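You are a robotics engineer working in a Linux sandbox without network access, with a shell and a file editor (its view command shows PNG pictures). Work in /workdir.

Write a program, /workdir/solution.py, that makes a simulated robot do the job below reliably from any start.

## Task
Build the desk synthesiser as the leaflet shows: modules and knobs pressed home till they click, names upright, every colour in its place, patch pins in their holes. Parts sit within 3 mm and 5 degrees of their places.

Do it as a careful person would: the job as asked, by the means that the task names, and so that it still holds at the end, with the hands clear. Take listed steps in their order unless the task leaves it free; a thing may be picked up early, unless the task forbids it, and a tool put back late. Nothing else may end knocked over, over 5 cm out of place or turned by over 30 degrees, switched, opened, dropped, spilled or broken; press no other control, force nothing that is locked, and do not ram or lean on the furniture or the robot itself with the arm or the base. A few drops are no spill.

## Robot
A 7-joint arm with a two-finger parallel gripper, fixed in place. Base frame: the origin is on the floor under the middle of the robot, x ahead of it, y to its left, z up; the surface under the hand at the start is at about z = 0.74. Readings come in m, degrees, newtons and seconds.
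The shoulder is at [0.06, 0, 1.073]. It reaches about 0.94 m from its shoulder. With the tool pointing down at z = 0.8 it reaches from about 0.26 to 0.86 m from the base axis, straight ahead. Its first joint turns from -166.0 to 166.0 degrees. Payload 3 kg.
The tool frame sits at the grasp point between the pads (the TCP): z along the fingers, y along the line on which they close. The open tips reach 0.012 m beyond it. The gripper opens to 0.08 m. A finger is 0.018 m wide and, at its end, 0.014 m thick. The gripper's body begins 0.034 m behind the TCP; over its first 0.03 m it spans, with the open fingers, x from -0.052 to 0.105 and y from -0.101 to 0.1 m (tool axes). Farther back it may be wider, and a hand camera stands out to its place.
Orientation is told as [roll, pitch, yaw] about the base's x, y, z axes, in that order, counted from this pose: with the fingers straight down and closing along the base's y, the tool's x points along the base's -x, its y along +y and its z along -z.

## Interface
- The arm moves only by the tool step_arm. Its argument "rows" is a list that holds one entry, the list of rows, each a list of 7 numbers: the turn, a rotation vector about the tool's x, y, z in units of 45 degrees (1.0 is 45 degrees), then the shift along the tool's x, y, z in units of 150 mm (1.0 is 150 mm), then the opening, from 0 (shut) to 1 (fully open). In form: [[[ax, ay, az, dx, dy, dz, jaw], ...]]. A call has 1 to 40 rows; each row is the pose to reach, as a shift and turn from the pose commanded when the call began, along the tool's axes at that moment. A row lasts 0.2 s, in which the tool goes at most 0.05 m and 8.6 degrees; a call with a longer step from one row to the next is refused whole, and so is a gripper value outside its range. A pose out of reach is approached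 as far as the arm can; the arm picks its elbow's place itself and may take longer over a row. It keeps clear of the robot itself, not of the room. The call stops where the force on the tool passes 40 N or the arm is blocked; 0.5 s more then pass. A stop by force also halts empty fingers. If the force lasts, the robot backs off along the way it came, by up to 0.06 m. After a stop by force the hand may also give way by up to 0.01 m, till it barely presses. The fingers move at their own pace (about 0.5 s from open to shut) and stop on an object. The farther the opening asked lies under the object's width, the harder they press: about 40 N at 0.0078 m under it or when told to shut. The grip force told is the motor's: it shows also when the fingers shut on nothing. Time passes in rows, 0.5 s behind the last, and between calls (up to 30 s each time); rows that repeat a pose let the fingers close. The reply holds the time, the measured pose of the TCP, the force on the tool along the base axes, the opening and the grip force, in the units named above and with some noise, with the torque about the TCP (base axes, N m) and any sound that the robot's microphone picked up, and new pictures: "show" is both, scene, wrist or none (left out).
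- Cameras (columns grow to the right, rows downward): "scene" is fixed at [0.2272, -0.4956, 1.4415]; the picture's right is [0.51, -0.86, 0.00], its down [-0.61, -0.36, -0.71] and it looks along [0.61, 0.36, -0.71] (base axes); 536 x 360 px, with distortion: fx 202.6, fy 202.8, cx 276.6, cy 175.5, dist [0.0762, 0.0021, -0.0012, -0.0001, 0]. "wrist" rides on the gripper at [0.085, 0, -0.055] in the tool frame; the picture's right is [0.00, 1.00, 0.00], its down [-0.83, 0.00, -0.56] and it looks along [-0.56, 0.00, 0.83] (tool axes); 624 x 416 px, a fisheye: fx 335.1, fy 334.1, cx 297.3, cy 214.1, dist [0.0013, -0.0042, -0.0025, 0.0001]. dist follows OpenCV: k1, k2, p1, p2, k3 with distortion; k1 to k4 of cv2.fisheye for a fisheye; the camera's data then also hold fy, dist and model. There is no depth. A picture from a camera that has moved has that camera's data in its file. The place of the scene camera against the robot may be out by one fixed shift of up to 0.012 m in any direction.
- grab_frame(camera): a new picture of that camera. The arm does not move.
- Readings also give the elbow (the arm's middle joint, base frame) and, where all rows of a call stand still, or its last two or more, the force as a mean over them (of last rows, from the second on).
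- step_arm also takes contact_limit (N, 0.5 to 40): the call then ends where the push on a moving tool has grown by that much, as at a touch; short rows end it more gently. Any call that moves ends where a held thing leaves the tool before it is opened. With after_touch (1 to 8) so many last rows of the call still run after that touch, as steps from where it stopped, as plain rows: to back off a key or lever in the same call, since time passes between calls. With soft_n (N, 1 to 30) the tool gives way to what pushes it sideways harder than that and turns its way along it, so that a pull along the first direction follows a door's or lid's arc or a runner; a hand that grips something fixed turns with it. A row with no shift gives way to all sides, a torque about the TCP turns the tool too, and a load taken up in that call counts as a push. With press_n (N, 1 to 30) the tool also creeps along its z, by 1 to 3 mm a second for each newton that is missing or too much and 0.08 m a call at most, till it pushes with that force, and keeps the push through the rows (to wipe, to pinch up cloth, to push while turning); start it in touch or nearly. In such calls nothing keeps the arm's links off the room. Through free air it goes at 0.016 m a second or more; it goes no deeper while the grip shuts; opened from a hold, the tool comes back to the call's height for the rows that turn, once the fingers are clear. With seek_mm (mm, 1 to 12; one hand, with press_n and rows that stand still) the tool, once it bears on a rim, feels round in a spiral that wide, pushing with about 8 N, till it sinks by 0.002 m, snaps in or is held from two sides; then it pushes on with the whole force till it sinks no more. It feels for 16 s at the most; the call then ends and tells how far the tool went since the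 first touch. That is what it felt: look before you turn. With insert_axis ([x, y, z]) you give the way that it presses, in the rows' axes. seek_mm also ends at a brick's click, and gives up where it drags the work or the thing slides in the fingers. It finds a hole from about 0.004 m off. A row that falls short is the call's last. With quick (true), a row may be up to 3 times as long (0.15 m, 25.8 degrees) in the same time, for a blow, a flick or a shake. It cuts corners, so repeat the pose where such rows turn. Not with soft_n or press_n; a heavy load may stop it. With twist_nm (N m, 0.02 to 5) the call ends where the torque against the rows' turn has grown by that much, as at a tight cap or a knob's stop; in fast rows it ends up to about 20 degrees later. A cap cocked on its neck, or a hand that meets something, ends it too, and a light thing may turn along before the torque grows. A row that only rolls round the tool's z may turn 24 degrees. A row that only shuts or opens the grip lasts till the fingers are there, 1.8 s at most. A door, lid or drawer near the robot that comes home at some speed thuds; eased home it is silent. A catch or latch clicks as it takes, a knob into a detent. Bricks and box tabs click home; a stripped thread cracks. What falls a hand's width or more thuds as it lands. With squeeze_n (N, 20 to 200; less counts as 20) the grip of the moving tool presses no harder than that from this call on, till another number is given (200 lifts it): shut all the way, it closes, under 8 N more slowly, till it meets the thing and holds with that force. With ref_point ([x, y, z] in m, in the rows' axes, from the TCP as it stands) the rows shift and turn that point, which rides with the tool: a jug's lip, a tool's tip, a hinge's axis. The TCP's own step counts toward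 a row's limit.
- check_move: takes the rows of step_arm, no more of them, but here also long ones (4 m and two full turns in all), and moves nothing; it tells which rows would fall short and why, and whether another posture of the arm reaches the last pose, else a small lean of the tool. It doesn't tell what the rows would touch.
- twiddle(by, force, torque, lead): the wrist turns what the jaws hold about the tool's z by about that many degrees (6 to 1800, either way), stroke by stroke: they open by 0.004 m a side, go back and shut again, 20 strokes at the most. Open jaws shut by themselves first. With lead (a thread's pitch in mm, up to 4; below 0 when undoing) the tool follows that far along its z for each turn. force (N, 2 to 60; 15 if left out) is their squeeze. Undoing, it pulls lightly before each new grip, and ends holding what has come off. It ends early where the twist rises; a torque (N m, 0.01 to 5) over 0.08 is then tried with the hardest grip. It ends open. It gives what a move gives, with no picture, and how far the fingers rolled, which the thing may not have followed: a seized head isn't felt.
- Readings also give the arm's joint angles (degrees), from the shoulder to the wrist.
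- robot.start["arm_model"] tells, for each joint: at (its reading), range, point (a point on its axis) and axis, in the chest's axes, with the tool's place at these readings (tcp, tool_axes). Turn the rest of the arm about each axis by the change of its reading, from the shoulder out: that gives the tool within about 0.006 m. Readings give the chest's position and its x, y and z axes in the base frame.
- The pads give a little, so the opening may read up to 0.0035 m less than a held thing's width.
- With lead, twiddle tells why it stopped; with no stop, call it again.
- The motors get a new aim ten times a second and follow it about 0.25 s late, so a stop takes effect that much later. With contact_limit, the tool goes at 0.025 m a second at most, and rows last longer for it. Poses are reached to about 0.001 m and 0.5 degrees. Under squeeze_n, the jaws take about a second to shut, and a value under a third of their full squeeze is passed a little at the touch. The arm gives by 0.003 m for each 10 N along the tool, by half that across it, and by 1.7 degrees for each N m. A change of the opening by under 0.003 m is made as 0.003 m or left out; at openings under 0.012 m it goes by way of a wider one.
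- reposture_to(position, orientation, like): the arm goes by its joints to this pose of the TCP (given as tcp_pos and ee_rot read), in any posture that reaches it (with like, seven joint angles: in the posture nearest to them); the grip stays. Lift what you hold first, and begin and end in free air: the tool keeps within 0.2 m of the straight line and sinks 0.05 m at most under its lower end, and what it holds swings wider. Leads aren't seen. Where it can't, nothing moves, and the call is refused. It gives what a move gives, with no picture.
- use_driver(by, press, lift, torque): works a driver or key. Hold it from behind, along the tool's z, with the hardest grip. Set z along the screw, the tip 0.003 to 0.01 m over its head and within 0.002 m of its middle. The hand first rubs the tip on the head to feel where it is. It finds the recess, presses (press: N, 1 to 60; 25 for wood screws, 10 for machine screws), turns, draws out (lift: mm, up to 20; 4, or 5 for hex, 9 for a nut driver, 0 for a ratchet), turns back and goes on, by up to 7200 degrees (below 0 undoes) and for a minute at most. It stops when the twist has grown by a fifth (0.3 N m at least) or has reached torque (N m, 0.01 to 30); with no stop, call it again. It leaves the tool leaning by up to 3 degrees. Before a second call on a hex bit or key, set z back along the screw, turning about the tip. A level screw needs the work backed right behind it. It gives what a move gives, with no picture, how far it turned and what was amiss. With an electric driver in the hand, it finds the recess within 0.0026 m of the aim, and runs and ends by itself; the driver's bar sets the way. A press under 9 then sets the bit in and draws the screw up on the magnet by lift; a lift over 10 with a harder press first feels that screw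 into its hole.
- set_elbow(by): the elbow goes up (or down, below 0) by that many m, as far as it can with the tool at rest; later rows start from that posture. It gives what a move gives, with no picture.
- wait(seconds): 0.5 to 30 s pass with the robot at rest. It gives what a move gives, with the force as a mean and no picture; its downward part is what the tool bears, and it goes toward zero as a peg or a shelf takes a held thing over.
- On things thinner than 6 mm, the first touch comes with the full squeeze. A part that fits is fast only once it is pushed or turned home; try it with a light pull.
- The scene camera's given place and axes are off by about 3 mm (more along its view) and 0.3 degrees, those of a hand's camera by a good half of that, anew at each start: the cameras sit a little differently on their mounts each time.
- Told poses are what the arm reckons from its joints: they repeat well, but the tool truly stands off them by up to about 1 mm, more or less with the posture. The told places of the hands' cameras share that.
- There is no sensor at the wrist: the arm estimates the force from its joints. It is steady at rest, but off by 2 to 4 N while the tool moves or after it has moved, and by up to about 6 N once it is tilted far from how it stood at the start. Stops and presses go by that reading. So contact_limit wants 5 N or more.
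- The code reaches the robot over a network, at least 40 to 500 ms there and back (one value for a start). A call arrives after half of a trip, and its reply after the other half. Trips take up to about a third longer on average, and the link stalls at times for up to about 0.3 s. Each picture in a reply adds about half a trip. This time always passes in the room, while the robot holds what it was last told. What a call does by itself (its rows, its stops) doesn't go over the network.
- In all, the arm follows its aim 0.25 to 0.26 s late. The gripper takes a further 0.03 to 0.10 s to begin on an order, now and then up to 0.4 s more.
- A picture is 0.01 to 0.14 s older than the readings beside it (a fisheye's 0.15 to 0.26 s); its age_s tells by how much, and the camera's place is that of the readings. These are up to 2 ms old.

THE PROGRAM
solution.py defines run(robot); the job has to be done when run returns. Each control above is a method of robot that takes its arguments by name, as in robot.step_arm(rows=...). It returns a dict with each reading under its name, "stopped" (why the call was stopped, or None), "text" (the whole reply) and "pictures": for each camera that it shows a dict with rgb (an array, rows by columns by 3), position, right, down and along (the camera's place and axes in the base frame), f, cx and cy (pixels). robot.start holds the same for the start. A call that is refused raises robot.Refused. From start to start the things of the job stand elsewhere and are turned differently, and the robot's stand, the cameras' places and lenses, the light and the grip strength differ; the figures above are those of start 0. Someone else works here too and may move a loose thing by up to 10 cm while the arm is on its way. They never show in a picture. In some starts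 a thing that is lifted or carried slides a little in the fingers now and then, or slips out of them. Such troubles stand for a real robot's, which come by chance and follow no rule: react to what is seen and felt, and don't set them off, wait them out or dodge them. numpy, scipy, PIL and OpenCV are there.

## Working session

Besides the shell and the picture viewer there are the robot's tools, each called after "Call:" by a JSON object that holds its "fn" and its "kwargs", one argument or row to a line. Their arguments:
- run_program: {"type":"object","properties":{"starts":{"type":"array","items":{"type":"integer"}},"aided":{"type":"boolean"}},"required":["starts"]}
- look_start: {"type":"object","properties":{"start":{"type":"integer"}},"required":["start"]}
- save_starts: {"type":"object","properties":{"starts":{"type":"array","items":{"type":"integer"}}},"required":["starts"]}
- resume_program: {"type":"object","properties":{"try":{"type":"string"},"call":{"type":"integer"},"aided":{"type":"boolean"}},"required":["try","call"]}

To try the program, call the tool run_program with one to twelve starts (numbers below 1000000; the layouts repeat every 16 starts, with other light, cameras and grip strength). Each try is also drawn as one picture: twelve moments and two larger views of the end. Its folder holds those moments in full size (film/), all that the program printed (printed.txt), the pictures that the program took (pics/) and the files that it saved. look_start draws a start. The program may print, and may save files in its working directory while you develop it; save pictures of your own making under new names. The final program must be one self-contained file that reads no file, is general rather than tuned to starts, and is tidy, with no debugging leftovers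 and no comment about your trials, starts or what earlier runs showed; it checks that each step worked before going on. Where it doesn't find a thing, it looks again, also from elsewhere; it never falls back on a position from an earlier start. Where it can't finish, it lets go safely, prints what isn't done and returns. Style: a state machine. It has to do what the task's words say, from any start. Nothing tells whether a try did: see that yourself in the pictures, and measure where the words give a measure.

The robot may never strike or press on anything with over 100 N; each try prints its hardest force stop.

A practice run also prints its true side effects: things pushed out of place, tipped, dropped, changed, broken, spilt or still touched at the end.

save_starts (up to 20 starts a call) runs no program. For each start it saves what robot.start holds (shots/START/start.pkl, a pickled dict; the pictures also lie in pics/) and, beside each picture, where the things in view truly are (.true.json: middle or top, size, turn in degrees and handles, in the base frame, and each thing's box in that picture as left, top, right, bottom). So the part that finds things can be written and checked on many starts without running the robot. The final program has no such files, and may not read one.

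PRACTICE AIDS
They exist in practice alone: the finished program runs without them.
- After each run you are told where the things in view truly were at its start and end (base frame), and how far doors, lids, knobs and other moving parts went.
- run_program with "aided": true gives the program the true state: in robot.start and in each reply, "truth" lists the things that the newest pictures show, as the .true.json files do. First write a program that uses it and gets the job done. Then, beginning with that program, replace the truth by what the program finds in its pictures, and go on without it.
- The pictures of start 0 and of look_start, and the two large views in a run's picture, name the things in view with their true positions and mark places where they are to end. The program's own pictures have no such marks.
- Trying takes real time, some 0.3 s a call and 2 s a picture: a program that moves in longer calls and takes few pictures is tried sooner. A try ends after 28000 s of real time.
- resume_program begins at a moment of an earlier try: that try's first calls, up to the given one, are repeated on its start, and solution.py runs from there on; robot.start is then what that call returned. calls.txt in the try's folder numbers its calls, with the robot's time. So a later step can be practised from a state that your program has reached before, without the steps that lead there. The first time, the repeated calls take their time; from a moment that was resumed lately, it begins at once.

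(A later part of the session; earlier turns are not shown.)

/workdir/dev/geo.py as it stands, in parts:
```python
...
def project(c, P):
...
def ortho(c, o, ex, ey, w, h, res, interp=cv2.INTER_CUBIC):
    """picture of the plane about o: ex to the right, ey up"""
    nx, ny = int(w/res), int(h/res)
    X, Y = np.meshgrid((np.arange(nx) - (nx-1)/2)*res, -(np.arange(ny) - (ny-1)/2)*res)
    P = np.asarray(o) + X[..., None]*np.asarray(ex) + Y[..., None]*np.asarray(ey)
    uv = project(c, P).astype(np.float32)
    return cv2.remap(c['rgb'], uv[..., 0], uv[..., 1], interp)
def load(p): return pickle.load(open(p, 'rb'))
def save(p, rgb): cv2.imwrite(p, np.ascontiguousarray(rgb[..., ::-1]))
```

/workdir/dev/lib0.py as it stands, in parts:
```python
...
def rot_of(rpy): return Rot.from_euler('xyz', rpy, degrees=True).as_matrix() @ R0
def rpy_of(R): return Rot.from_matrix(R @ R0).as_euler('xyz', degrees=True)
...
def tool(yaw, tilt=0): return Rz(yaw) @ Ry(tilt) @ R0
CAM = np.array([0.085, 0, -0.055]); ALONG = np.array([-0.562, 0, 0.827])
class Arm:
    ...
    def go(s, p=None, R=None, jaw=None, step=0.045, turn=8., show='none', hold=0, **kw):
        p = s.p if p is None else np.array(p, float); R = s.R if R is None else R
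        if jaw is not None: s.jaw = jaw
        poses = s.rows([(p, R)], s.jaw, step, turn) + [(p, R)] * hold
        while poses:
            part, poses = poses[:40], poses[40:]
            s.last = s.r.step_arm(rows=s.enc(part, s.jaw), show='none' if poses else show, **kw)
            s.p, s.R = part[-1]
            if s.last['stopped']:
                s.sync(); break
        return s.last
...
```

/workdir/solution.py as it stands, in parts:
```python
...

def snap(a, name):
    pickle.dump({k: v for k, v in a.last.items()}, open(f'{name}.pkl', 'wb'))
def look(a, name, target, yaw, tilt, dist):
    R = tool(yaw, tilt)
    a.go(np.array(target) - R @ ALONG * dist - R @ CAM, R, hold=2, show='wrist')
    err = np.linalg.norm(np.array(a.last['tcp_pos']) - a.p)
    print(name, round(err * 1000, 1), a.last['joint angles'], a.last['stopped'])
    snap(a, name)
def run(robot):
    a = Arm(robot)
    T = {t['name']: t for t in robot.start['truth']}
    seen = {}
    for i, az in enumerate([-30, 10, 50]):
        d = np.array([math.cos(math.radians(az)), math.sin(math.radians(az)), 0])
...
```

```bash
cd /workdir/dev && python3 -c "
from geo import *
def g(s,n,f=1.5): return cv2.resize(load(f'../runs/004_start{s}/{n}.pkl')['pictures']['wrist']['rgb'][::-1,::-1],None,fx=f,fy=f,interpolation=cv2.INTER_CUBIC)
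save('../v/a.png',np.vstack([np.hstack([g(15,'leaf1'),g(0,'leaf1')]),np.hstack([g(9,'leaf1'),g(9,'over1')])]))
print(load('../runs/004_start9/leaf1.pkl')['text'])
for t in load('../runs/004_start0/leaf1.pkl')['truth'][-3:]: print(t)
"
```

```text
clock: 13.0
tcp_pos: [0.8917, 0.1252, 0.8751]
ee_rot: [0.0, -10.0, 0.1]
wrist_force: [-0.9, 1.0, -1.2]
moment: [-0.08, -0.11, -0.12]
grip_width: 0.0799
finger_force: 0.0
joint angles: [8.5, 74.0, 1.2, 30.5, -2.9, 65.6, 9.6]
elbow: [0.3829, 0.0499, 1.081]
out of reach, approached as far as the arm can: row 2 (row 2: the arm is stretched; short by 0.022 m and 0.0 degrees)
joints allow a turn about the tool's z of: [110.0, -220.0]
chest position: [-0.0, -0.0001, 1.073]
chest axes: [[1.0, 0.0, 0.0], [0.0, 1.0, 0.0], [0.0, 0.0, 1.0]]
{'name': 'round knob', 'centre': [0.57, 0.147, 0.748], 'size': [0.016, 0.016, 0.017], 'yaw': -35.0, 'tilt': 0, 'foot_top_z': [0.74, 0.757]}
{'name': 'synthesiser leaflet', 'centre': [0.53, 0.742, 0.873], 'size': [0.42, 0.193, 0.265], 'yaw': -47.0, 'tilt': 0, 'foot_top_z': [0.74, 1.005]}
{'name': 'module board', 'centre': [0.269, 0.54, 0.744], 'size': [0.23, 0.31, 0.009], 'yaw': -48.0, 'tilt': 0, 'foot_top_z': [0.74, 0.749]}
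```

View /workdir/v/a.png

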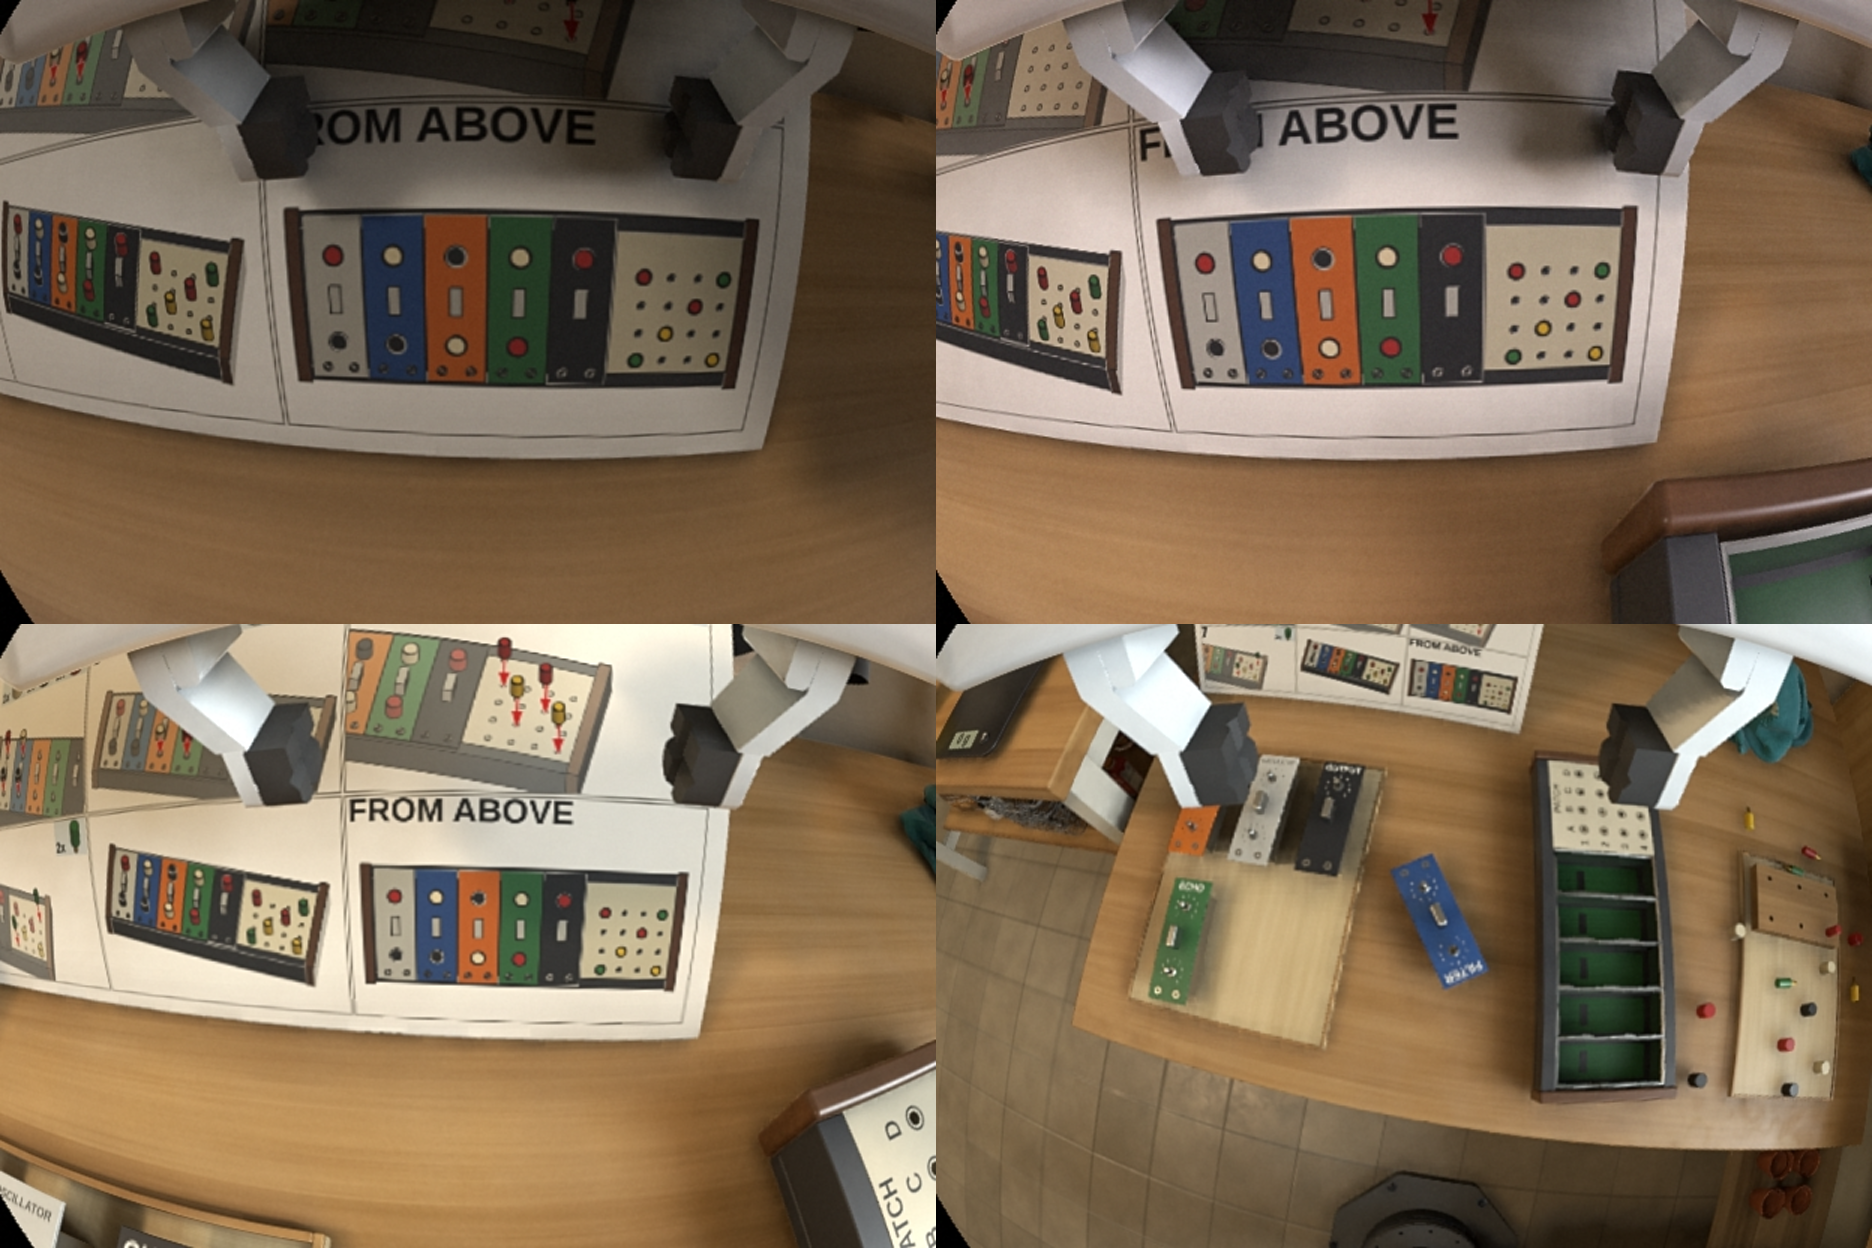

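```bash
cd /workdir && python3 - <<'E'
s=open('dev/lib0.py').read()
s=s.replace("""            if s.last['stopped']:
""","""            if s.last['stopped'] or 'out of reach' in s.last['text']:
""")
s+='''
def snap(a, name):
    pickle.dump({k: v for k, v in a.last.items()}, open(f'{name}.pkl', 'wb'))
def look(a, name, target, yaw, tilt, dist):
    R = tool(yaw, tilt)
    a.go(np.array(target) - R @ ALONG * dist - R @ CAM, R, hold=2, show='wrist')
    snap(a, name)
def say(a, tag=''):
    r = a.last
    extra = [l for l in r['text'].split('\\n') if l.split(':')[0] not in ('clock','tcp_pos','ee_rot','wrist_force','moment','grip_width','finger_force','joint angles','elbow','chest position','chest axes','mean force',"joints allow a turn about the tool's z of")]
    print(tag, r['clock'], r['tcp_pos'], r['ee_rot'], 'F', r['wrist_force'], 'w', r['grip_width'], r['finger_force'], r['stopped'], extra)
'''
open('dev/lib0.py','w').write(s)
E
cat dev/lib0.py > solution.py && cat >> solution.py <<'E'

def run(robot):
    a = Arm(robot)
    P = [0.64, -0.24, 0.78]
    for i, (yaw, tilt, dist) in enumerate([(0, 0, .2), (0, 30, .2), (-90, 0, .2), (-90, 30, .16), (-130,10,.2), (-45, 10, .3), (45, 10, .16), (90, 0, .2), (90, 30, .2), (170, 0, .2), (170, 20, .16)]):
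        look(a, f'cal{i}', P, yaw, tilt, dist)
    for i, (yaw, tilt, dist) in enumerate([(170, 20, .25), (90, 30, .25), (0, 30, .22), (0, 0, .22)]):
        look(a, f'bay{i}', [0.64, -0.09, 0.78], yaw, tilt, dist)
    for i, (yaw, tilt, dist) in enumerate([(0, 0, .15), (0, 30, .17), (90, 0, .15), (90, 30, .17), (180, 0, .15), (-90, -10, .15)]):
        look(a, f'mod{i}', [0.54, 0.12, 0.775], yaw, tilt, dist)
    a.go([0.47, -0.1, 0.95], tool(0)); a.go(jaw=0.25, hold=3)
    for yaw, tilt in [(0, 0), (90, 0), (90, 15), (90, 25), (90, 35), (90, 45), (90, -20), (90, -35), (90, -45), (90, -55), (90, -65)]:
        y = -0.10 if tilt >= 0 else -0.04
        a.go([0.46, y, 0.83], tool(yaw, tilt))
        a.go([0.46, y, 0.735], step=0.01, contact_limit=6, show='both' if abs(tilt) == 45 else 'none')
        say(a, f'{yaw} {tilt}'); snap(a, f'touch{tilt}')
        a.go([0.46, y, 0.84])
E
```

```text
(no output)
```

Call:
{"fn": "run_program", "kwargs": {
  "starts": [15]
}}

```text
start 15: the program ran to its end; ended at 102 s after 56 calls; force stops 0; side effects: none; picture: runs/005_start15/film.png
truly, at the start (base frame, m): synthesiser case middle [0.64, -0.135, 0.762], turned -90.0 degrees; patch pin middle [0.743, -0.24, 0.746], turned -33.0 degrees; patch pin middle [0.626, -0.513, 0.754], turned -165.0 degrees; patch pin middle [0.648, -0.437, 0.752], turned 162.0 degrees; patch pin middle [0.751, -0.31, 0.746], turned -127.0 degrees; patch pin middle [0.774, -0.498, 0.756], turned 97.0 degrees; patch pin middle [0.831, -0.32, 0.746], turned 36.0 degrees; oscillator module middle [0.69, 0.195, 0.769], turned -90.0 degrees; filter module middle [0.54, 0.12, 0.769], turned -90.0 degrees; envelope module middle [0.69, 0.27, 0.769], turned -90.0 degrees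; echo module middle [0.54, 0.27, 0.769], turned -90.0 degrees; output module middle [0.69, 0.12, 0.769], turned -90.0 degrees; round knob middle [0.574, -0.373, 0.754], turned -132.0 degrees; round knob middle [0.56, -0.435, 0.754], turned 0.0 degrees; round knob middle [0.503, -0.456, 0.754], turned -80.0 degrees; round knob middle [0.459, -0.301, 0.748], turned 29.0 degrees
truly, at the end (base frame, m): synthesiser case middle [0.64, -0.135, 0.762], turned -90.0 degrees; patch pin middle [0.626, -0.513, 0.754], turned -165.0 degrees; patch pin middle [0.648, -0.437, 0.752], turned 162.0 degrees; patch pin middle [0.774, -0.498, 0.756], turned 97.0 degrees; oscillator module middle [0.69, 0.195, 0.769], turned -90.0 degrees; filter module middle [0.54, 0.12, 0.769], turned -90.0 degrees; envelope module middle [0.69, 0.27, 0.769], turned -90.0 degrees; echo module middle [0.54, 0.27, 0.769], turned -90.0 degrees; output module middle [0.69, 0.12, 0.769], turned -90.0 degrees; round knob middle [0.574, -0.373, 0.754], turned -132.0 degrees; round knob middle [0.56, -0.435, 0.754], turned 0.0 degrees; round knob middle [0.503, -0.456, 0.754], turned -80.0 degrees; round knob middle [0.459, -0.301, 0.748], turned 29.0 degrees; round knob middle [0.491, -0.421, 0.754], turned 73.0 degrees; round knob middle [0.621, -0.569, 0.748], turned 106.0 degrees; round knob middle [0.496, -0.266, 0.748], turned 94.0 degrees
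oulder); short by 0.011 m and 1.0 degrees)']
90 15 70.4 [0.5199, 0.0661, 0.832] [1.3, -10.1, -87.7] F [-0.8, 2.0, 0.9] w 0.0194 0.0 None ['out of reach, approached as far as the arm can: row 2 (row 2: joint 7 at its end (1 is at the shoulder); short by 0.006 m and 1.0 degrees)']
90 25 73.1 [0.5184, 0.0593, 0.8308] [1.3, -10.1, -88.2] F [-1.3, 3.7, 0.8] w 0.0194 0.0 None ['out of reach, approached as far as the arm can: row 1 (row 1: joint 7 at its end (1 is at the shoulder); short by 0.005 m and 0.0 degrees)']
90 35 75.8 [0.5169, 0.0513, 0.8293] [1.5, -10.4, -88.6] F [-0.9, 1.9, -0.1] w 0.0194 0.1 None ['out of reach, approached as far as the arm can: row 1 (row 1: joint 7 at its end (1 is at the shoulder); short by 0.005 m and 0.0 degrees)']
90 45 78.5 [0.5151, 0.0445, 0.8282] [1.5, -10.3, -89.1] F [-1.6, 1.0, 2.4] w 0.0194 0.1 None ['out of reach, approached as far as the arm can: row 1 (row 1: joint 7 at its end (1 is at the shoulder); short by 0.005 m and 0.0 degrees)']
90 -20 86.0 [0.4693, -0.0245, 0.7543] [2.5, -10.8, -89.3] F [-0.5, 1.3, 0.8] w 0.0194 0.2 stopped in row 12: the force on the tool changed by as much as was asked; the commanded pose now lies on the row's line, as far along as the tool got ["stopped in row 12: the force on the tool changed by as much as was asked; the commanded pose now lies on the row's line, as far along as the tool got"]
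90 -35 89.7 [0.4656, -0.0296, 0.7553] [4.6, -11.2, -86.2] F [-0.8, 2.0, 2.2] w 0.0194 0.1 stopped in row 3: the force on the tool changed by as much as was asked; the commanded pose now lies on the row's line, as far along as the tool got ["stopped in row 3: the force on the tool changed by as much as was asked; the commanded pose now lies on the row's line, as far along as the tool got"]
90 -45 94.7 [0.4639, -0.0338, 0.7869] [19.5, -23.9, -23.1] F [-2.6, 2.8, 0.9] w 0.0194 0.1 None ['out of reach, approached as far as the arm can: row 2 (row 2: joint 5, 7 at its end (1 is at the shoulder); short by 0.01 m and 0.0 degrees)']
90 -55 98.2 [0.4613, -0.0373, 0.8314] [19.7, -24.6, -20.2] F [-2.4, 1.1, -0.7] w 0.0194 0.1 None ['out of reach, approached as far as the arm can: row 2 (row 2: joint 5, 7 at its end (1 is at the shoulder); short by 0.01 m and 0.0 degrees)']
90 -65 101.3 [0.4613, -0.0385, 0.832] [19.7, -24.6, -20.2] F [-0.9, 3.9, -0.6] w 0.0194 0.0 None ['out of reach, approached as far as the arm can: row 2 (row 2: joint 5, 7 at its end (1 is at the shoulder); short by 0.01 m and 0.0 degrees)']
```

```bash
cd /workdir && cat > dev/kin.py <<'E'
class Kinematics:
    """The arm as seven turns about the axes given in the arm model."""

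    def __init__(self, start):
        m = start['arm_model']
        origin, axes = np.array(start['chest position']), np.array(start['chest axes']).T
        self.zero = np.radians(m['at'])
        self.limits = np.radians(m['range'])
        self.points = origin + np.array(m['point']) @ axes.T
        self.axes = unit(np.array(m['axis']) @ axes.T)
        self.tcp = origin + axes @ np.array(m['tcp'])
        self.tool = Rot.from_matrix(axes @ np.array(m['tool_axes']).T).as_matrix()
        self.shoulder = self.points[0]
        self.cross = np.array([np.cross(np.eye(3), a) for a in self.axes])

    def forward(self, q):
        """Tool place, tool axes, joint points and joint axes for a batch of postures."""
        n = len(q)
        R, t = np.tile(np.eye(3), (n, 1, 1)), np.zeros((n, 3))
        points, axes = np.empty((n, 7, 3)), np.empty((n, 7, 3))
        for i, K in enumerate(self.cross):
            points[:, i], axes[:, i] = R @ self.points[i] + t, R @ self.axes[i]
            a = (q[:, i] - self.zero[i])[:, None, None]
            R = R @ (np.eye(3) + np.sin(a) * K + (1 - np.cos(a)) * (K @ K))
            t = points[:, i] - R @ self.points[i]
        return R @ self.tcp + t, R @ self.tool, points, axes

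    def solve(self, p, R, q, steps=25, clip=True):
        """Damped least squares from the postures q; gives the postures and their misses in m."""
        q = q.copy()
        for step in range(steps + 1):
            at, now, points, axes = self.forward(q)
            turn = Rot.from_matrix(R @ now.transpose(0, 2, 1)).as_rotvec()
            miss = np.concatenate([p - at, 0.25 * turn], 1)
            size = np.linalg.norm(miss, axis=1)
            if step == steps or size.max() < 1e-4:
                return q, size
            J = np.concatenate([np.cross(axes, at[:, None] - points), 0.25 * axes], 2)
            JJ = J.transpose(0, 2, 1) @ J + (1e-4 + 0.1 * size ** 2)[:, None, None] * np.eye(6)
            q += (J @ np.linalg.solve(JJ, miss[..., None]))[..., 0]
            if clip:
                q = np.clip(q, self.limits[:, 0], self.limits[:, 1])
E
cat > dev/t1.py <<'E'
import sys,glob,time
from lib0 import *
from geo import *
def unit(v): return v/np.linalg.norm(v,axis=-1,keepdims=True)
exec(open('kin.py').read())
st=load('../shots/15/start.pkl'); K=Kinematics(st)
fs=[f'../runs/005_start15/cal{i}.pkl' for i in range(11)]+[f'../runs/005_start15/bay{i}.pkl' for i in range(4)]+[f'../runs/005_start15/mod{i}.pkl' for i in range(6)]
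prev=st
for f in fs:
    r=load(f); q=np.radians([r['joint angles']]); p,R,_,_=K.forward(q)
    # track from prev
    p0,R0_=np.array(prev['tcp_pos']),rot_of(prev['ee_rot']); p1,R1=np.array(r['tcp_pos']),rot_of(r['ee_rot'])
    rv=Rot.from_matrix(R0_.T@R1).as_rotvec(); qq=np.radians([prev['joint angles']])
    for s in np.linspace(0,1,30):
        qq,e=K.solve((p0+(p1-p0)*s)[None],(R0_@Rot.from_rotvec(rv*s).as_matrix())[None],qq,4)
    print(f[-9:],np.round((p[0]-r['tcp_pos'])*1000,1),np.round(np.degrees(Rot.from_matrix(R[0].T@R1).magnitude()),2),r['ee_rot'],r['joint angles'],np.round(np.degrees(qq[0])-r['joint angles']),'reach' in r['text'])
    prev=r
E
cd dev && python3 t1.py
```

```text
/cal0.pkl [-0.2  0.1  0.5] 0.1 [0.0, 0.1, 0.0] [-6.9, 24.0, -17.2, 115.6, 10.4, 41.9, -30.4] [ 1.  0. -1. -0.  0.  0. -0.] False
/cal1.pkl [-0.3  0.3 -0.2] 0.11 [0.0, 30.0, -0.1] [-7.5, 52.0, -17.5, 66.2, 3.0, 91.6, -22.5] [ 0.  0. -0.  0.  0. -0. -0.] False
/cal2.pkl [-0.3  0.3 -0.4] 0.14 [0.1, 0.3, -89.9] [11.0, 29.7, -33.1, 111.5, 22.8, 45.4, 54.8] [-0. -0.  1.  0. -0. -0.  0.] False
/cal3.pkl [-0.1  0.3  0.1] 0.11 [0.3, 29.9, -89.7] [-14.9, 43.5, -21.3, 89.7, 41.4, 73.1, 35.7] [ 0.  0. -0.  0.  0.  0. -0.] False
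/cal4.pkl [0.1 0.4 0.2] 0.03 [0.3, 10.3, -129.8] [7.4, 30.4, -33.3, 110.1, 37.0, 46.4, 81.6] [ 0.  0. -1. -0.  0.  0. -0.] False
/cal5.pkl [-0.1  0.2  0.4] 0.04 [0.1, 10.0, -44.9] [2.4, 17.7, -26.2, 108.6, 12.6, 65.4, 15.3] [ 1.  0. -1. -0.  0. -0. -0.] False
/cal6.pkl [-0.6 -1.  -0.2] 0.11 [-0.2, 10.0, 45.0] [-6.1, 33.1, -15.1, 105.7, -1.2, 46.3, -63.2] [-1. -0.  1. -0. -1.  0.  1.] False
/cal7.pkl [0.4 0.7 0.6] 0.12 [0.0, 0.1, 89.9] [-22.3, 28.1, -2.6, 107.3, 1.6, 44.5, -115.7] [ 0.  0. -1. -0.  0.  0. -0.] False
/cal8.pkl [ 0.2 -0.8  1.1] 0.13 [-0.1, 29.8, 89.9] [5.5, 25.8, -21.8, 117.0, -34.5, 36.3, -75.9] [-1. -0.  2. -0. -1.  0.  1.] False
/cal9.pkl [-0.8 -0.6 -0.4] 0.12 [-0.2, 0.2, 170.0] [-33.4, 31.2, 12.5, 103.2, -8.6, 46.5, -186.7] [ 1. -0. -1. -0.  1. -0. -0.] False
cal10.pkl [0.  0.4 0.2] 0.03 [0.2, 19.9, 170.1] [-39.6, 25.8, 15.1, 128.2, -7.0, 7.7, -190.3] [ 0.  0. -0. -0.  0. -0. -0.] False
/bay0.pkl [0.4 0.2 0.4] 0.08 [0.2, 19.9, 170.1] [-24.8, 11.4, 15.2, 132.7, -10.5, 16.6, -171.0] [ 1. -0. -1.  0.  1. -0. -0.] False
/bay1.pkl [ 0.4 -0.3  0.7] 0.09 [-0.1, 29.8, 90.0] [4.0, 16.9, -3.5, 118.1, -37.8, 51.9, -63.8] [ 0.  0. -0.  0.  0. -0.  0.] False
/bay2.pkl [ 0.1 -0.7  1. ] 0.11 [-0.2, 29.9, -0.1] [-0.6, 41.5, -9.0, 79.4, 1.4, 89.0, -9.2] [ 0.  0. -0. -0.  0.  0. -0.] False
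/bay3.pkl [ 0.3 -0.1  0.9] 0.1 [-0.2, 0.1, 0.1] [-0.1, 13.9, -9.3, 127.2, 3.2, 39.1, -11.7] [ 0.  0. -0.  0.  0.  0. -0.] False
/mod0.pkl [-0.3  0.6 -0.1] 0.1 [-0.2, 0.1, 0.1] [15.6, 15.1, -1.4, 138.2, 0.4, 26.9, 13.7] [ 0. -0. -0.  0.  0. -0. -0.] False
/mod1.pkl [-0.2 -0.6  0.3] 0.07 [-0.1, 30.1, -0.1] [12.8, 30.6, -1.7, 106.7, 6.6, 72.5, 7.5] [-2.  0.  2. -0. -1. -0.  1.] False
/mod2.pkl [ 0.  -0.1  0.5] 0.12 [-0.3, 0.0, 89.9] [2.2, 15.2, 11.1, 138.6, -6.8, 26.3, -71.0] [ 0.  0. -0. -0.  0. -0. -0.] False
/mod3.pkl [ 0.  -0.1  0.4] 0.06 [-0.2, 30.1, 89.7] [22.1, 20.2, 3.0, 126.0, -35.9, 53.5, -38.0] [ 0.  0. -0. -0.  0. -0. -0.] False
/mod4.pkl [0.4 0.1 0.7] 0.13 [0.1, 0.0, -180.0] [-11.5, 16.4, 23.8, 138.2, -14.6, 27.4, -155.5] [ 1.  0. -1.  0.  0.  0. -0.] False
/mod5.pkl [-0.5 -0.2  0.1] 0.04 [-0.1, -10.0, -90.0] [-50.9, 42.7, 68.1, 130.4, -64.2, 56.7, -208.9] [ 11. -13. -12.   1.  13. -11.  -0.] False
```

```bash
cd /workdir/dev && cat > m2.py <<'E'
from geo import *
from scipy.optimize import least_squares
from scipy.spatial.transform import Rotation as Rot
D='../runs/005_start15/'
names=[f'cal{i}' for i in range(11)]
C={n:load(D+n+'.pkl')['pictures']['wrist'] for n in names+[f'bay{i}' for i in range(4)]+[f'mod{i}' for i in range(6)]}
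ex,ey=np.array([0,-1.,0]),np.array([1.,0,0]); O=np.array([0.64,-0.135,0.78])
res=0.00025
yy,xx=np.mgrid[-28:29,-28:29]*res*1000; rr=np.hypot(xx,yy)
tpl=np.ones_like(rr); tpl[rr<2.5]=0.1; tpl[(rr>4.1)&(rr<5.1)]=0.3; tpl=cv2.GaussianBlur(tpl.astype(np.float32),(0,0),1.8)
obs=[]
for n in names:
    for i in range(4):
        for j in range(4):
            P=O+ex*(0.087+0.022*i)+ey*(0.022-0.022*j)
            im=ortho(C[n],P,ex,ey,0.02626,0.02626,res).astype(np.float32).mean(2)
            m=cv2.matchTemplate(im,tpl,cv2.TM_CCOEFF_NORMED); _,s,_,(x,y)=cv2.minMaxLoc(m)
            if s<0.75 or not(0<x<m.shape[1]-1 and 0<y<m.shape[0]-1): continue
            dx=(m[y,x-1]-m[y,x+1])/(2*(m[y,x-1]-2*m[y,x]+m[y,x+1])); dy=(m[y-1,x]-m[y+1,x])/(2*(m[y-1,x]-2*m[y,x]+m[y+1,x]))
            c=(m.shape[0]-1)/2
            obs.append((n,i,j,project(C[n],P+ex*(x+dx-c)*res-ey*(y+dy-c)*res)))
print(len(obs))
def fix(c,d):
    A=np.array([c['right'],c['down'],c['along']]).T; B=A@Rot.from_rotvec(d[3:6]).as_matrix()
    k=1+(d[6] if len(d)>6 else 0)
    return dict(c,position=c['position']+A@d[:3],right=B[:,0],down=B[:,1],along=B[:,2],f=c['f']*k,fy=c['fy']*k)
def f(x,usef):
    d=x[:7].copy(); d[6]*=usef
    cs={n:fix(C[n],d) for n in names}; a=x[10]; e1=ex*np.cos(a)+ey*np.sin(a); e2=ey*np.cos(a)-ex*np.sin(a)
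    return np.concatenate([project(cs[n],O+ex*x[7]+ey*x[8]+[0,0,x[9]]+e1*x[11]*i-e2*x[11]*j)-uv for n,i,j,uv in obs])
for usef in (1,0):
    r=least_squares(f,np.r_[np.zeros(7),.087,.022,0,0,.022],args=(usef,),x_scale=1e-3)
    print(np.round(r.x*1000,2),r.fun.std())
e=r.fun.reshape(-1,2)
for n in names:
    k=[o[0]==n for o in obs]; print(n,sum(k),e[k].mean(0).round(2),e[k].std(0).round(2))
d=r.x[:6]
CC={n:fix(c,d) for n,c in C.items()}; pickle.dump(CC,open('cc005.pkl','wb'))
E
python3 m2.py
```

```text
176
[-7.000e-01  8.000e-02 -4.450e+00 -6.770e+00  5.380e+00  2.240e+00
 -1.082e+01  8.717e+01  2.169e+01  1.230e+00 -6.580e+00  2.254e+01] 0.253608120308965
[-6.8000e-01  7.0000e-02 -4.4900e+00 -6.7400e+00  5.2800e+00  2.6300e+00
 -2.7628e+02  8.7360e+01  2.1460e+01  1.1900e+00 -6.9900e+00  2.2300e+01] 0.25533197173631833
cal0 16 [ 0.4  -0.11] [0.12 0.05]
cal1 16 [-0.12  0.31] [0.12 0.1 ]
cal2 16 [ 0.21 -0.09] [0.13 0.08]
cal3 16 [-0.32  0.  ] [0.12 0.09]
cal4 16 [-0.39  0.26] [0.08 0.07]
cal5 16 [ 0.05 -0.31] [0.16 0.13]
cal6 16 [-0.06 -0.09] [0.13 0.13]
cal7 16 [-0.16  0.22] [0.06 0.14]
cal8 16 [-0.14  0.  ] [0.06 0.08]
cal9 16 [0.18 0.17] [0.08 0.14]
cal10 16 [ 0.36 -0.37] [0.08 0.08]
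```

```bash
cd /workdir/dev && cat >> m2.py <<'E'
np.set_printoptions(suppress=True)
def g(x,usef): return f(np.r_[x,0.022],usef)
for usef in (1,0):
    r=least_squares(g,np.r_[np.zeros(7),.087,.022,0,0],args=(usef,),x_scale=1e-3)
    print(np.round(r.x*1000,2),r.fun.std())
d=r.x[:6]
CC={n:fix(c,d) for n,c in C.items()}; pickle.dump(CC,open('cc005.pkl','wb'))
a=r.x[10]; e1=ex*np.cos(a)+ey*np.sin(a); e2=ey*np.cos(a)-ex*np.sin(a)
def grid(im,res,step=0.01):
    im=im.copy(); h,w=im.shape[:2]
    for k in range(-30,31):
        x=int(round((w-1)/2+k*step/res)); y=int(round((h-1)/2+k*step/res))
        if 0<=x<w: im[::6,x]=(255,0,255) if k%5 else (0,255,255)
        if 0<=y<h: im[y,::6]=(255,0,255) if k%5 else (0,255,255)
    return im
save('../v/a.png',np.vstack([grid(ortho(CC[n],O+[0,0,r.x[9]],e1,e2,0.38,0.15,0.0002),0.0002) for n in ['bay0','bay2']]))
save('../v/b.png',np.hstack([grid(ortho(CC[f'mod{i}'],[0.54,0.12,0.774],ex,ey,0.06,0.14,0.0002),0.0002) for i in range(6)]))
E
python3 m2.py | tail -2
```

```text
[ -0.74   0.07  -2.05  -6.81   5.64   2.84 808.55  87.6   21.16   1.2
  -7.12] 0.26714105874784716
```

View /workdir/v/a.png

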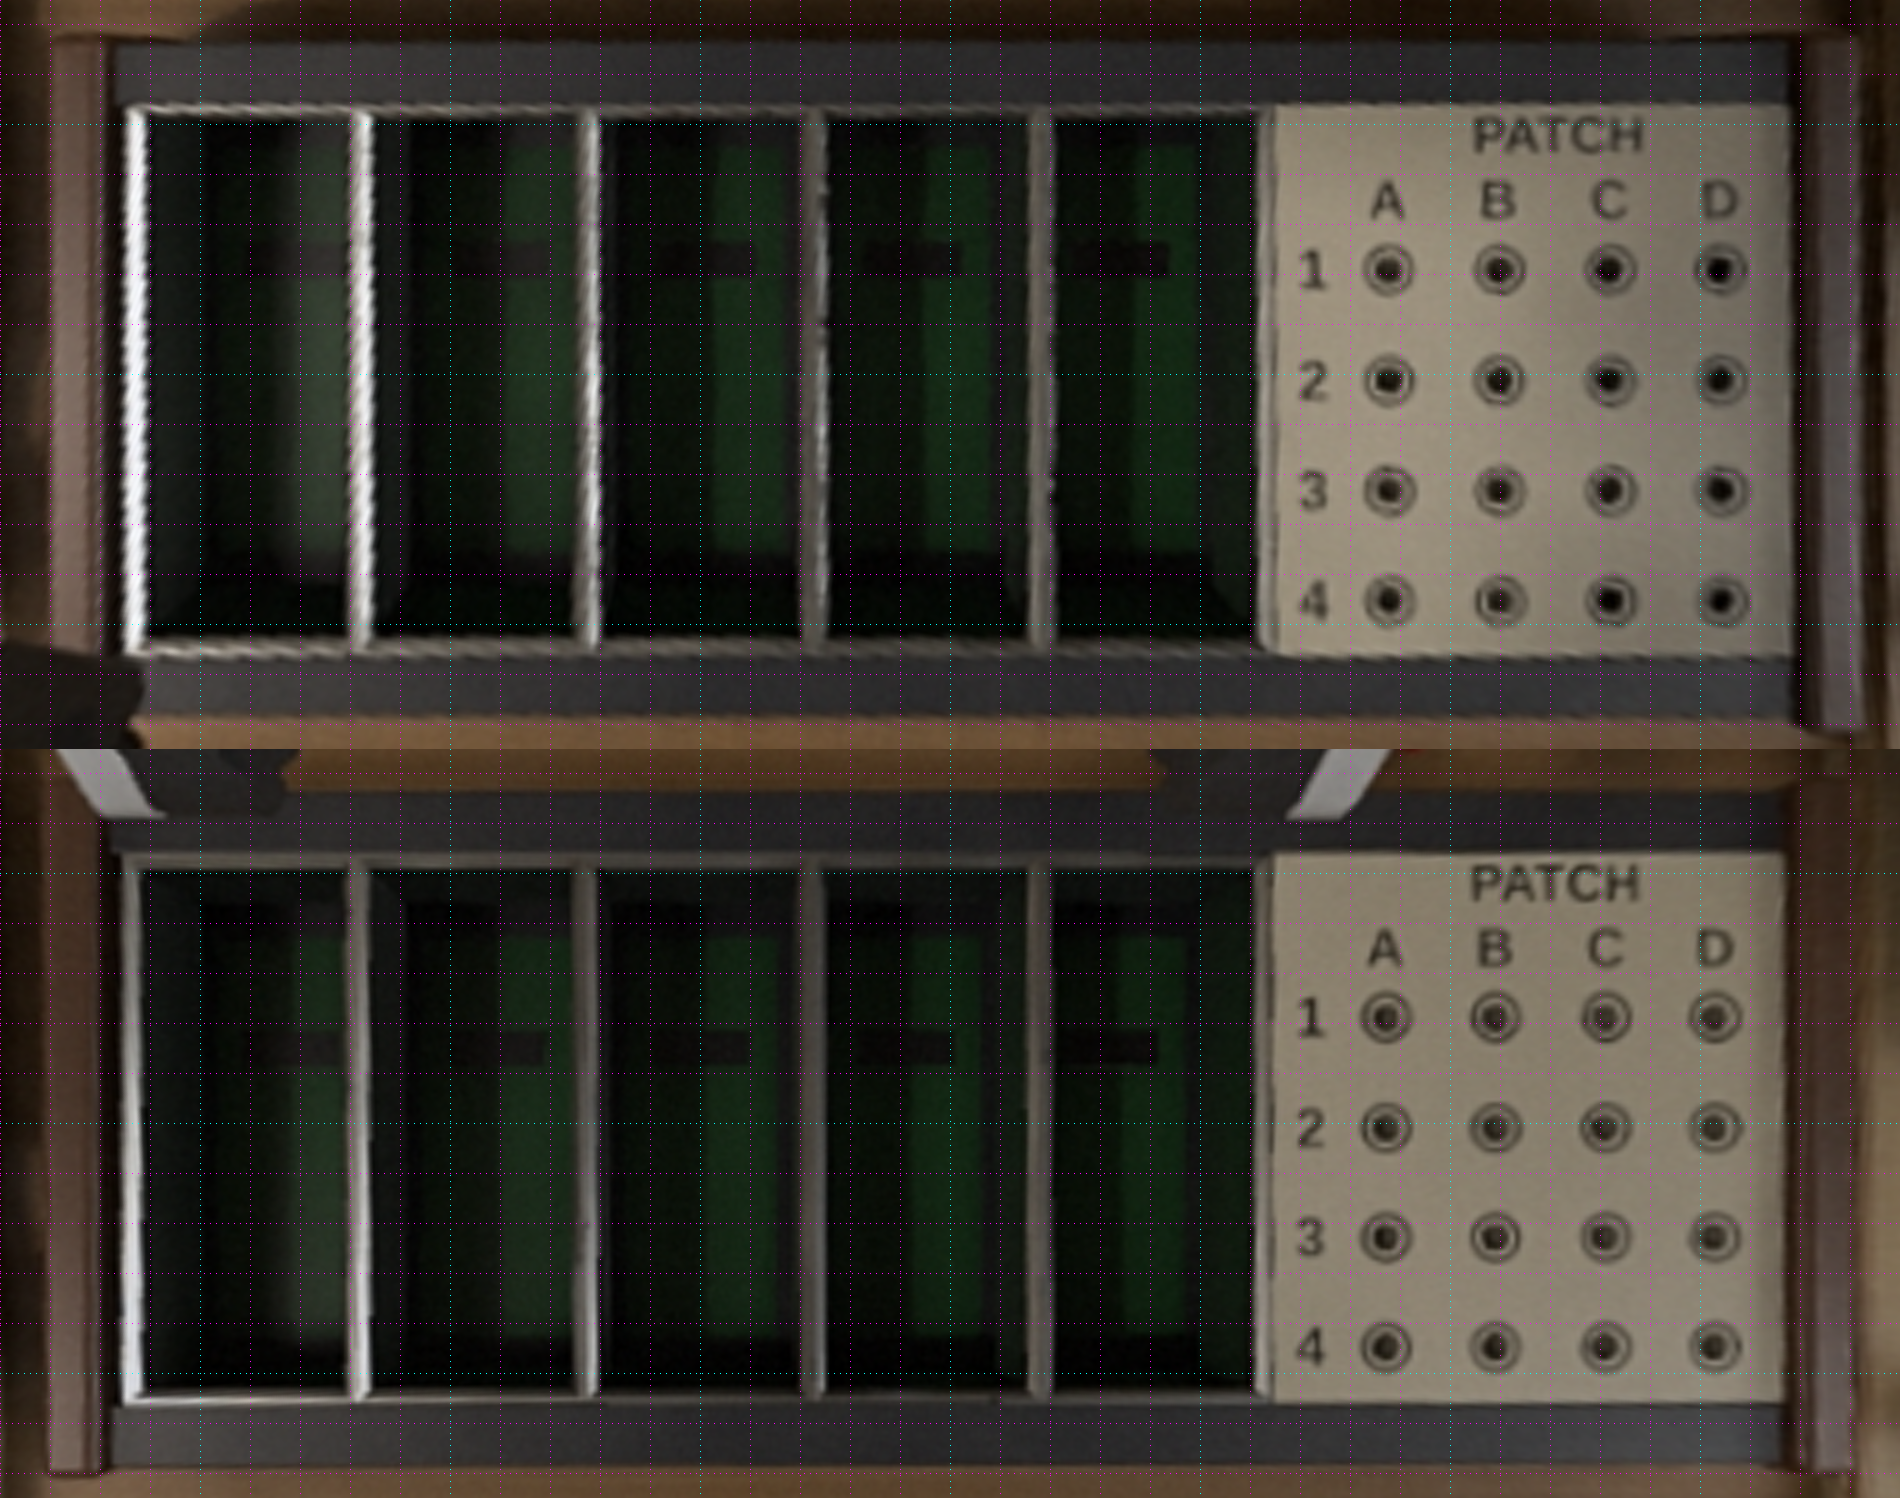

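View /workdir/v/b.png

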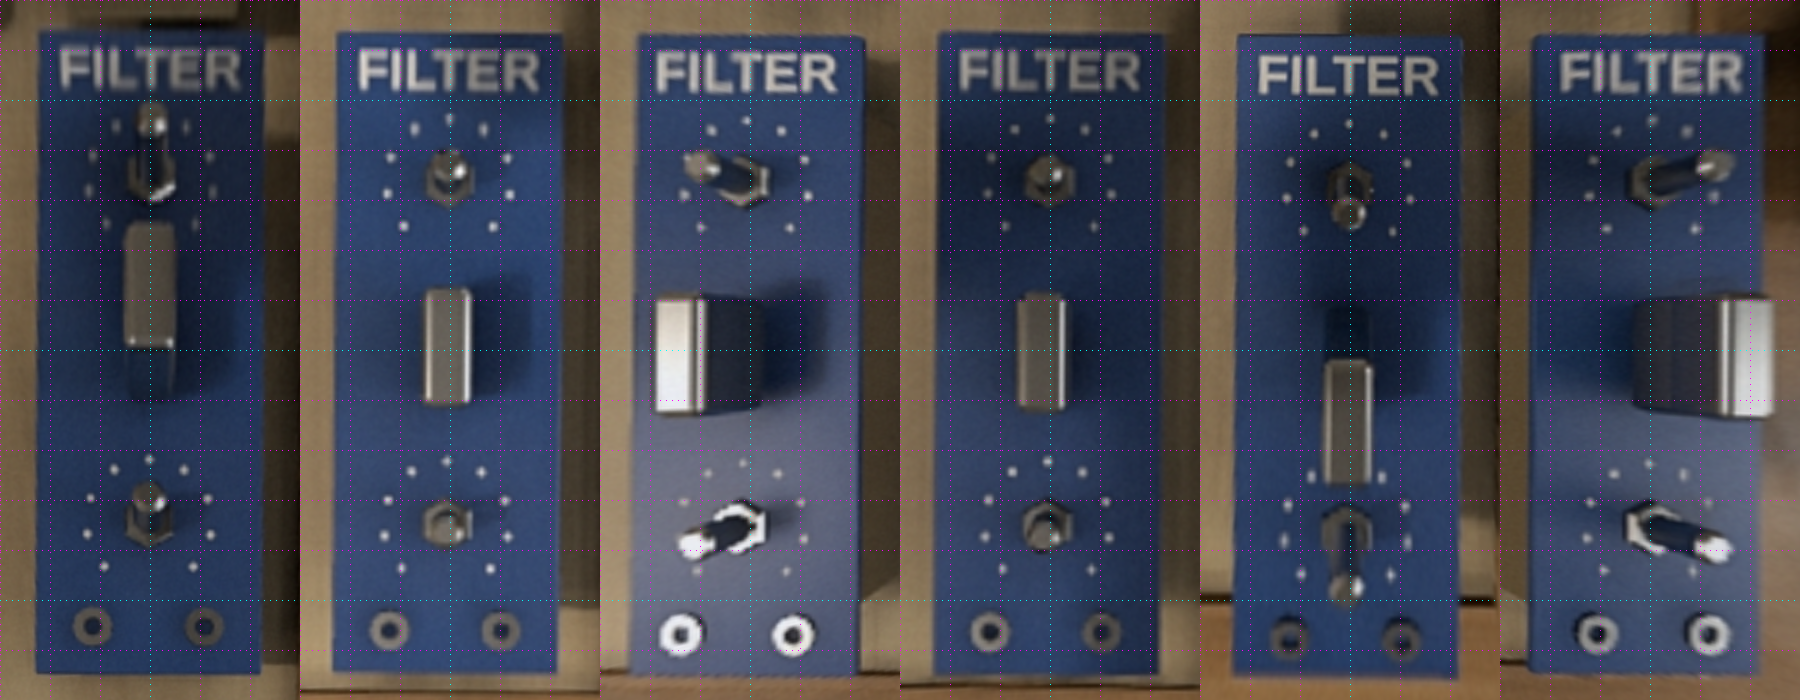

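```bash
cd /workdir && cat >> dev/lib0.py <<'E'
def unit(v): return v/np.linalg.norm(v,axis=-1,keepdims=True)
E
cat dev/kin.py >> dev/lib0.py && cat >> dev/lib0.py <<'E'
def ik(K, p, R):
    d = p - K.shoulder; az = math.degrees(math.atan2(d[1], d[0]))
    seeds = np.radians([[az, 25, 0, 110, 0, 45, j7] for j7 in (-170, -100, -45, 10, 80)])
    q, e = K.solve(np.tile(p, (5, 1)), np.tile(R, (5, 1, 1)), seeds, 40)
    m = np.minimum(q - K.limits[:, 0], K.limits[:, 1] - q).min(1) - 100 * e - 0.3 * np.abs(q[:, 2])
    return np.degrees(q[m.argmax()]), e[m.argmax()]
def hop(a, p, R):
    if not hasattr(a, 'K'): a.K = Kinematics(a.r.start)
    p = np.array(p, float); q, e = ik(a.K, p, R)
    try:
        a.last = a.r.reposture_to(position=[float(x) for x in p], orientation=[float(x) for x in rpy_of(R)], like=[float(x) for x in q])
        a.p, a.R = p, R
    except a.r.Refused as x:
        print('refused', x)
    return q
_say = say
def say(a, tag=''):
    r = a.last
    extra = [l[:150] for l in r['text'].split('\n') if l.split(':')[0] not in ('clock','tcp_pos','ee_rot','wrist_force','moment','grip_width','finger_force','joint angles','elbow','chest position','chest axes','mean force',"joints allow a turn about the tool's z of")]
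    extra = [l[:45] if 'changed by as much' in l else l for l in extra]
    print(tag, r['clock'], r['tcp_pos'], r['ee_rot'], 'F', r['wrist_force'], 'w', r['grip_width'], r['finger_force'], extra)
E
cat dev/lib0.py > solution.py && cat >> solution.py <<'E'

def run(robot):
    a = Arm(robot)
    q = hop(a, [0.47, -0.1, 0.95], tool(0)); say(a, 'hop'); print(q.round(), a.last['joint angles'])
    a.go(jaw=0.25, hold=3)
    for yaw, tilt in [(0, 0), (90, 15), (90, 25), (90, 35), (90, 45), (90, -20), (90, -35), (90, -45), (90, -55), (90, -65)]:
        y = -0.10 if tilt >= 0 else -0.04
        q = hop(a, [0.46, y, 0.86], tool(yaw, tilt)); say(a, 'hop'); print(q.round(), a.last['joint angles'])
        a.go([0.46, y, 0.82 if abs(tilt) > 30 else 0.78])
        a.go([0.46, y, 0.735], step=0.004, contact_limit=7, show='scene' if abs(tilt) == 45 else 'none')
        say(a, f'TOUCH {yaw} {tilt}'); snap(a, f'touch{tilt}')
        a.go([0.46, y, 0.86])
    A = math.radians(-0.4); ex = np.array([math.sin(A) * -1, -math.cos(A), 0]); ey = np.array([math.cos(A), -math.sin(A), 0])
    O = np.array([0.6391, -0.1354, 0])
    hop(a, [0.5393, 0.1205, 0.88], tool(0))
    a.go([0.5393, 0.1205, 0.789], jaw=0.4, step=0.03, hold=1); say(a, 'at tab')
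    a.go(jaw=0, hold=3, show='wrist'); say(a, 'grip'); snap(a, 'grip')
    a.go([0.5393, 0.1205, 0.86], show='wrist', hold=2); say(a, 'lift'); snap(a, 'lift')
    B = O + ex * -0.0955
    a.go(B + [0, 0, 0.86], tool(0.4)); a.go(B + [0, 0, 0.828], hold=2, show='wrist'); say(a, 'over'); snap(a, 'over')
    a.go(B + [0, 0, 0.785], step=0.004, contact_limit=8, show='wrist'); say(a, 'touch'); snap(a, 'touch')
    for k in range(4):
        a.go(a.p - [0, 0, 0.002], step=0.001, hold=1); say(a, 'push')
        if a.last['wrist_force'][2] > 25: break
    a.go(jaw=0.4, hold=3); a.go(B + [0, 0, 0.87], hold=2, show='wrist'); say(a, 'off'); snap(a, 'off')
    hop(a, [0.56, -0.435, 0.86], tool(0))
    a.go([0.56, -0.435, 0.762], jaw=0.45, step=0.03, hold=1); say(a, 'at knob')
    a.go(jaw=0, hold=3, show='wrist'); say(a, 'grip'); snap(a, 'kgrip')
    a.go([0.56, -0.435, 0.87], show='wrist', hold=2); say(a, 'lift'); snap(a, 'klift')
    S = B - ey * 0.034
    hop(a, S + [0, 0, 0.87], tool(0))
    a.go(S + [0, 0, 0.82], hold=2, show='wrist'); say(a, 'over'); snap(a, 'kover')
    a.go(S + [0, 0, 0.79], step=0.004, contact_limit=6, show='wrist'); say(a, 'touch'); snap(a, 'ktouch')
    for k in range(6):
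        a.go(a.p - [0, 0, 0.002], step=0.001, hold=1); say(a, 'push')
        if a.last['wrist_force'][2] > 25: break
    a.go(jaw=0.45, hold=3); a.go(S + [0, 0, 0.87], hold=2, show='wrist'); say(a, 'off'); snap(a, 'koff')
E
```

```text
(no output)
```

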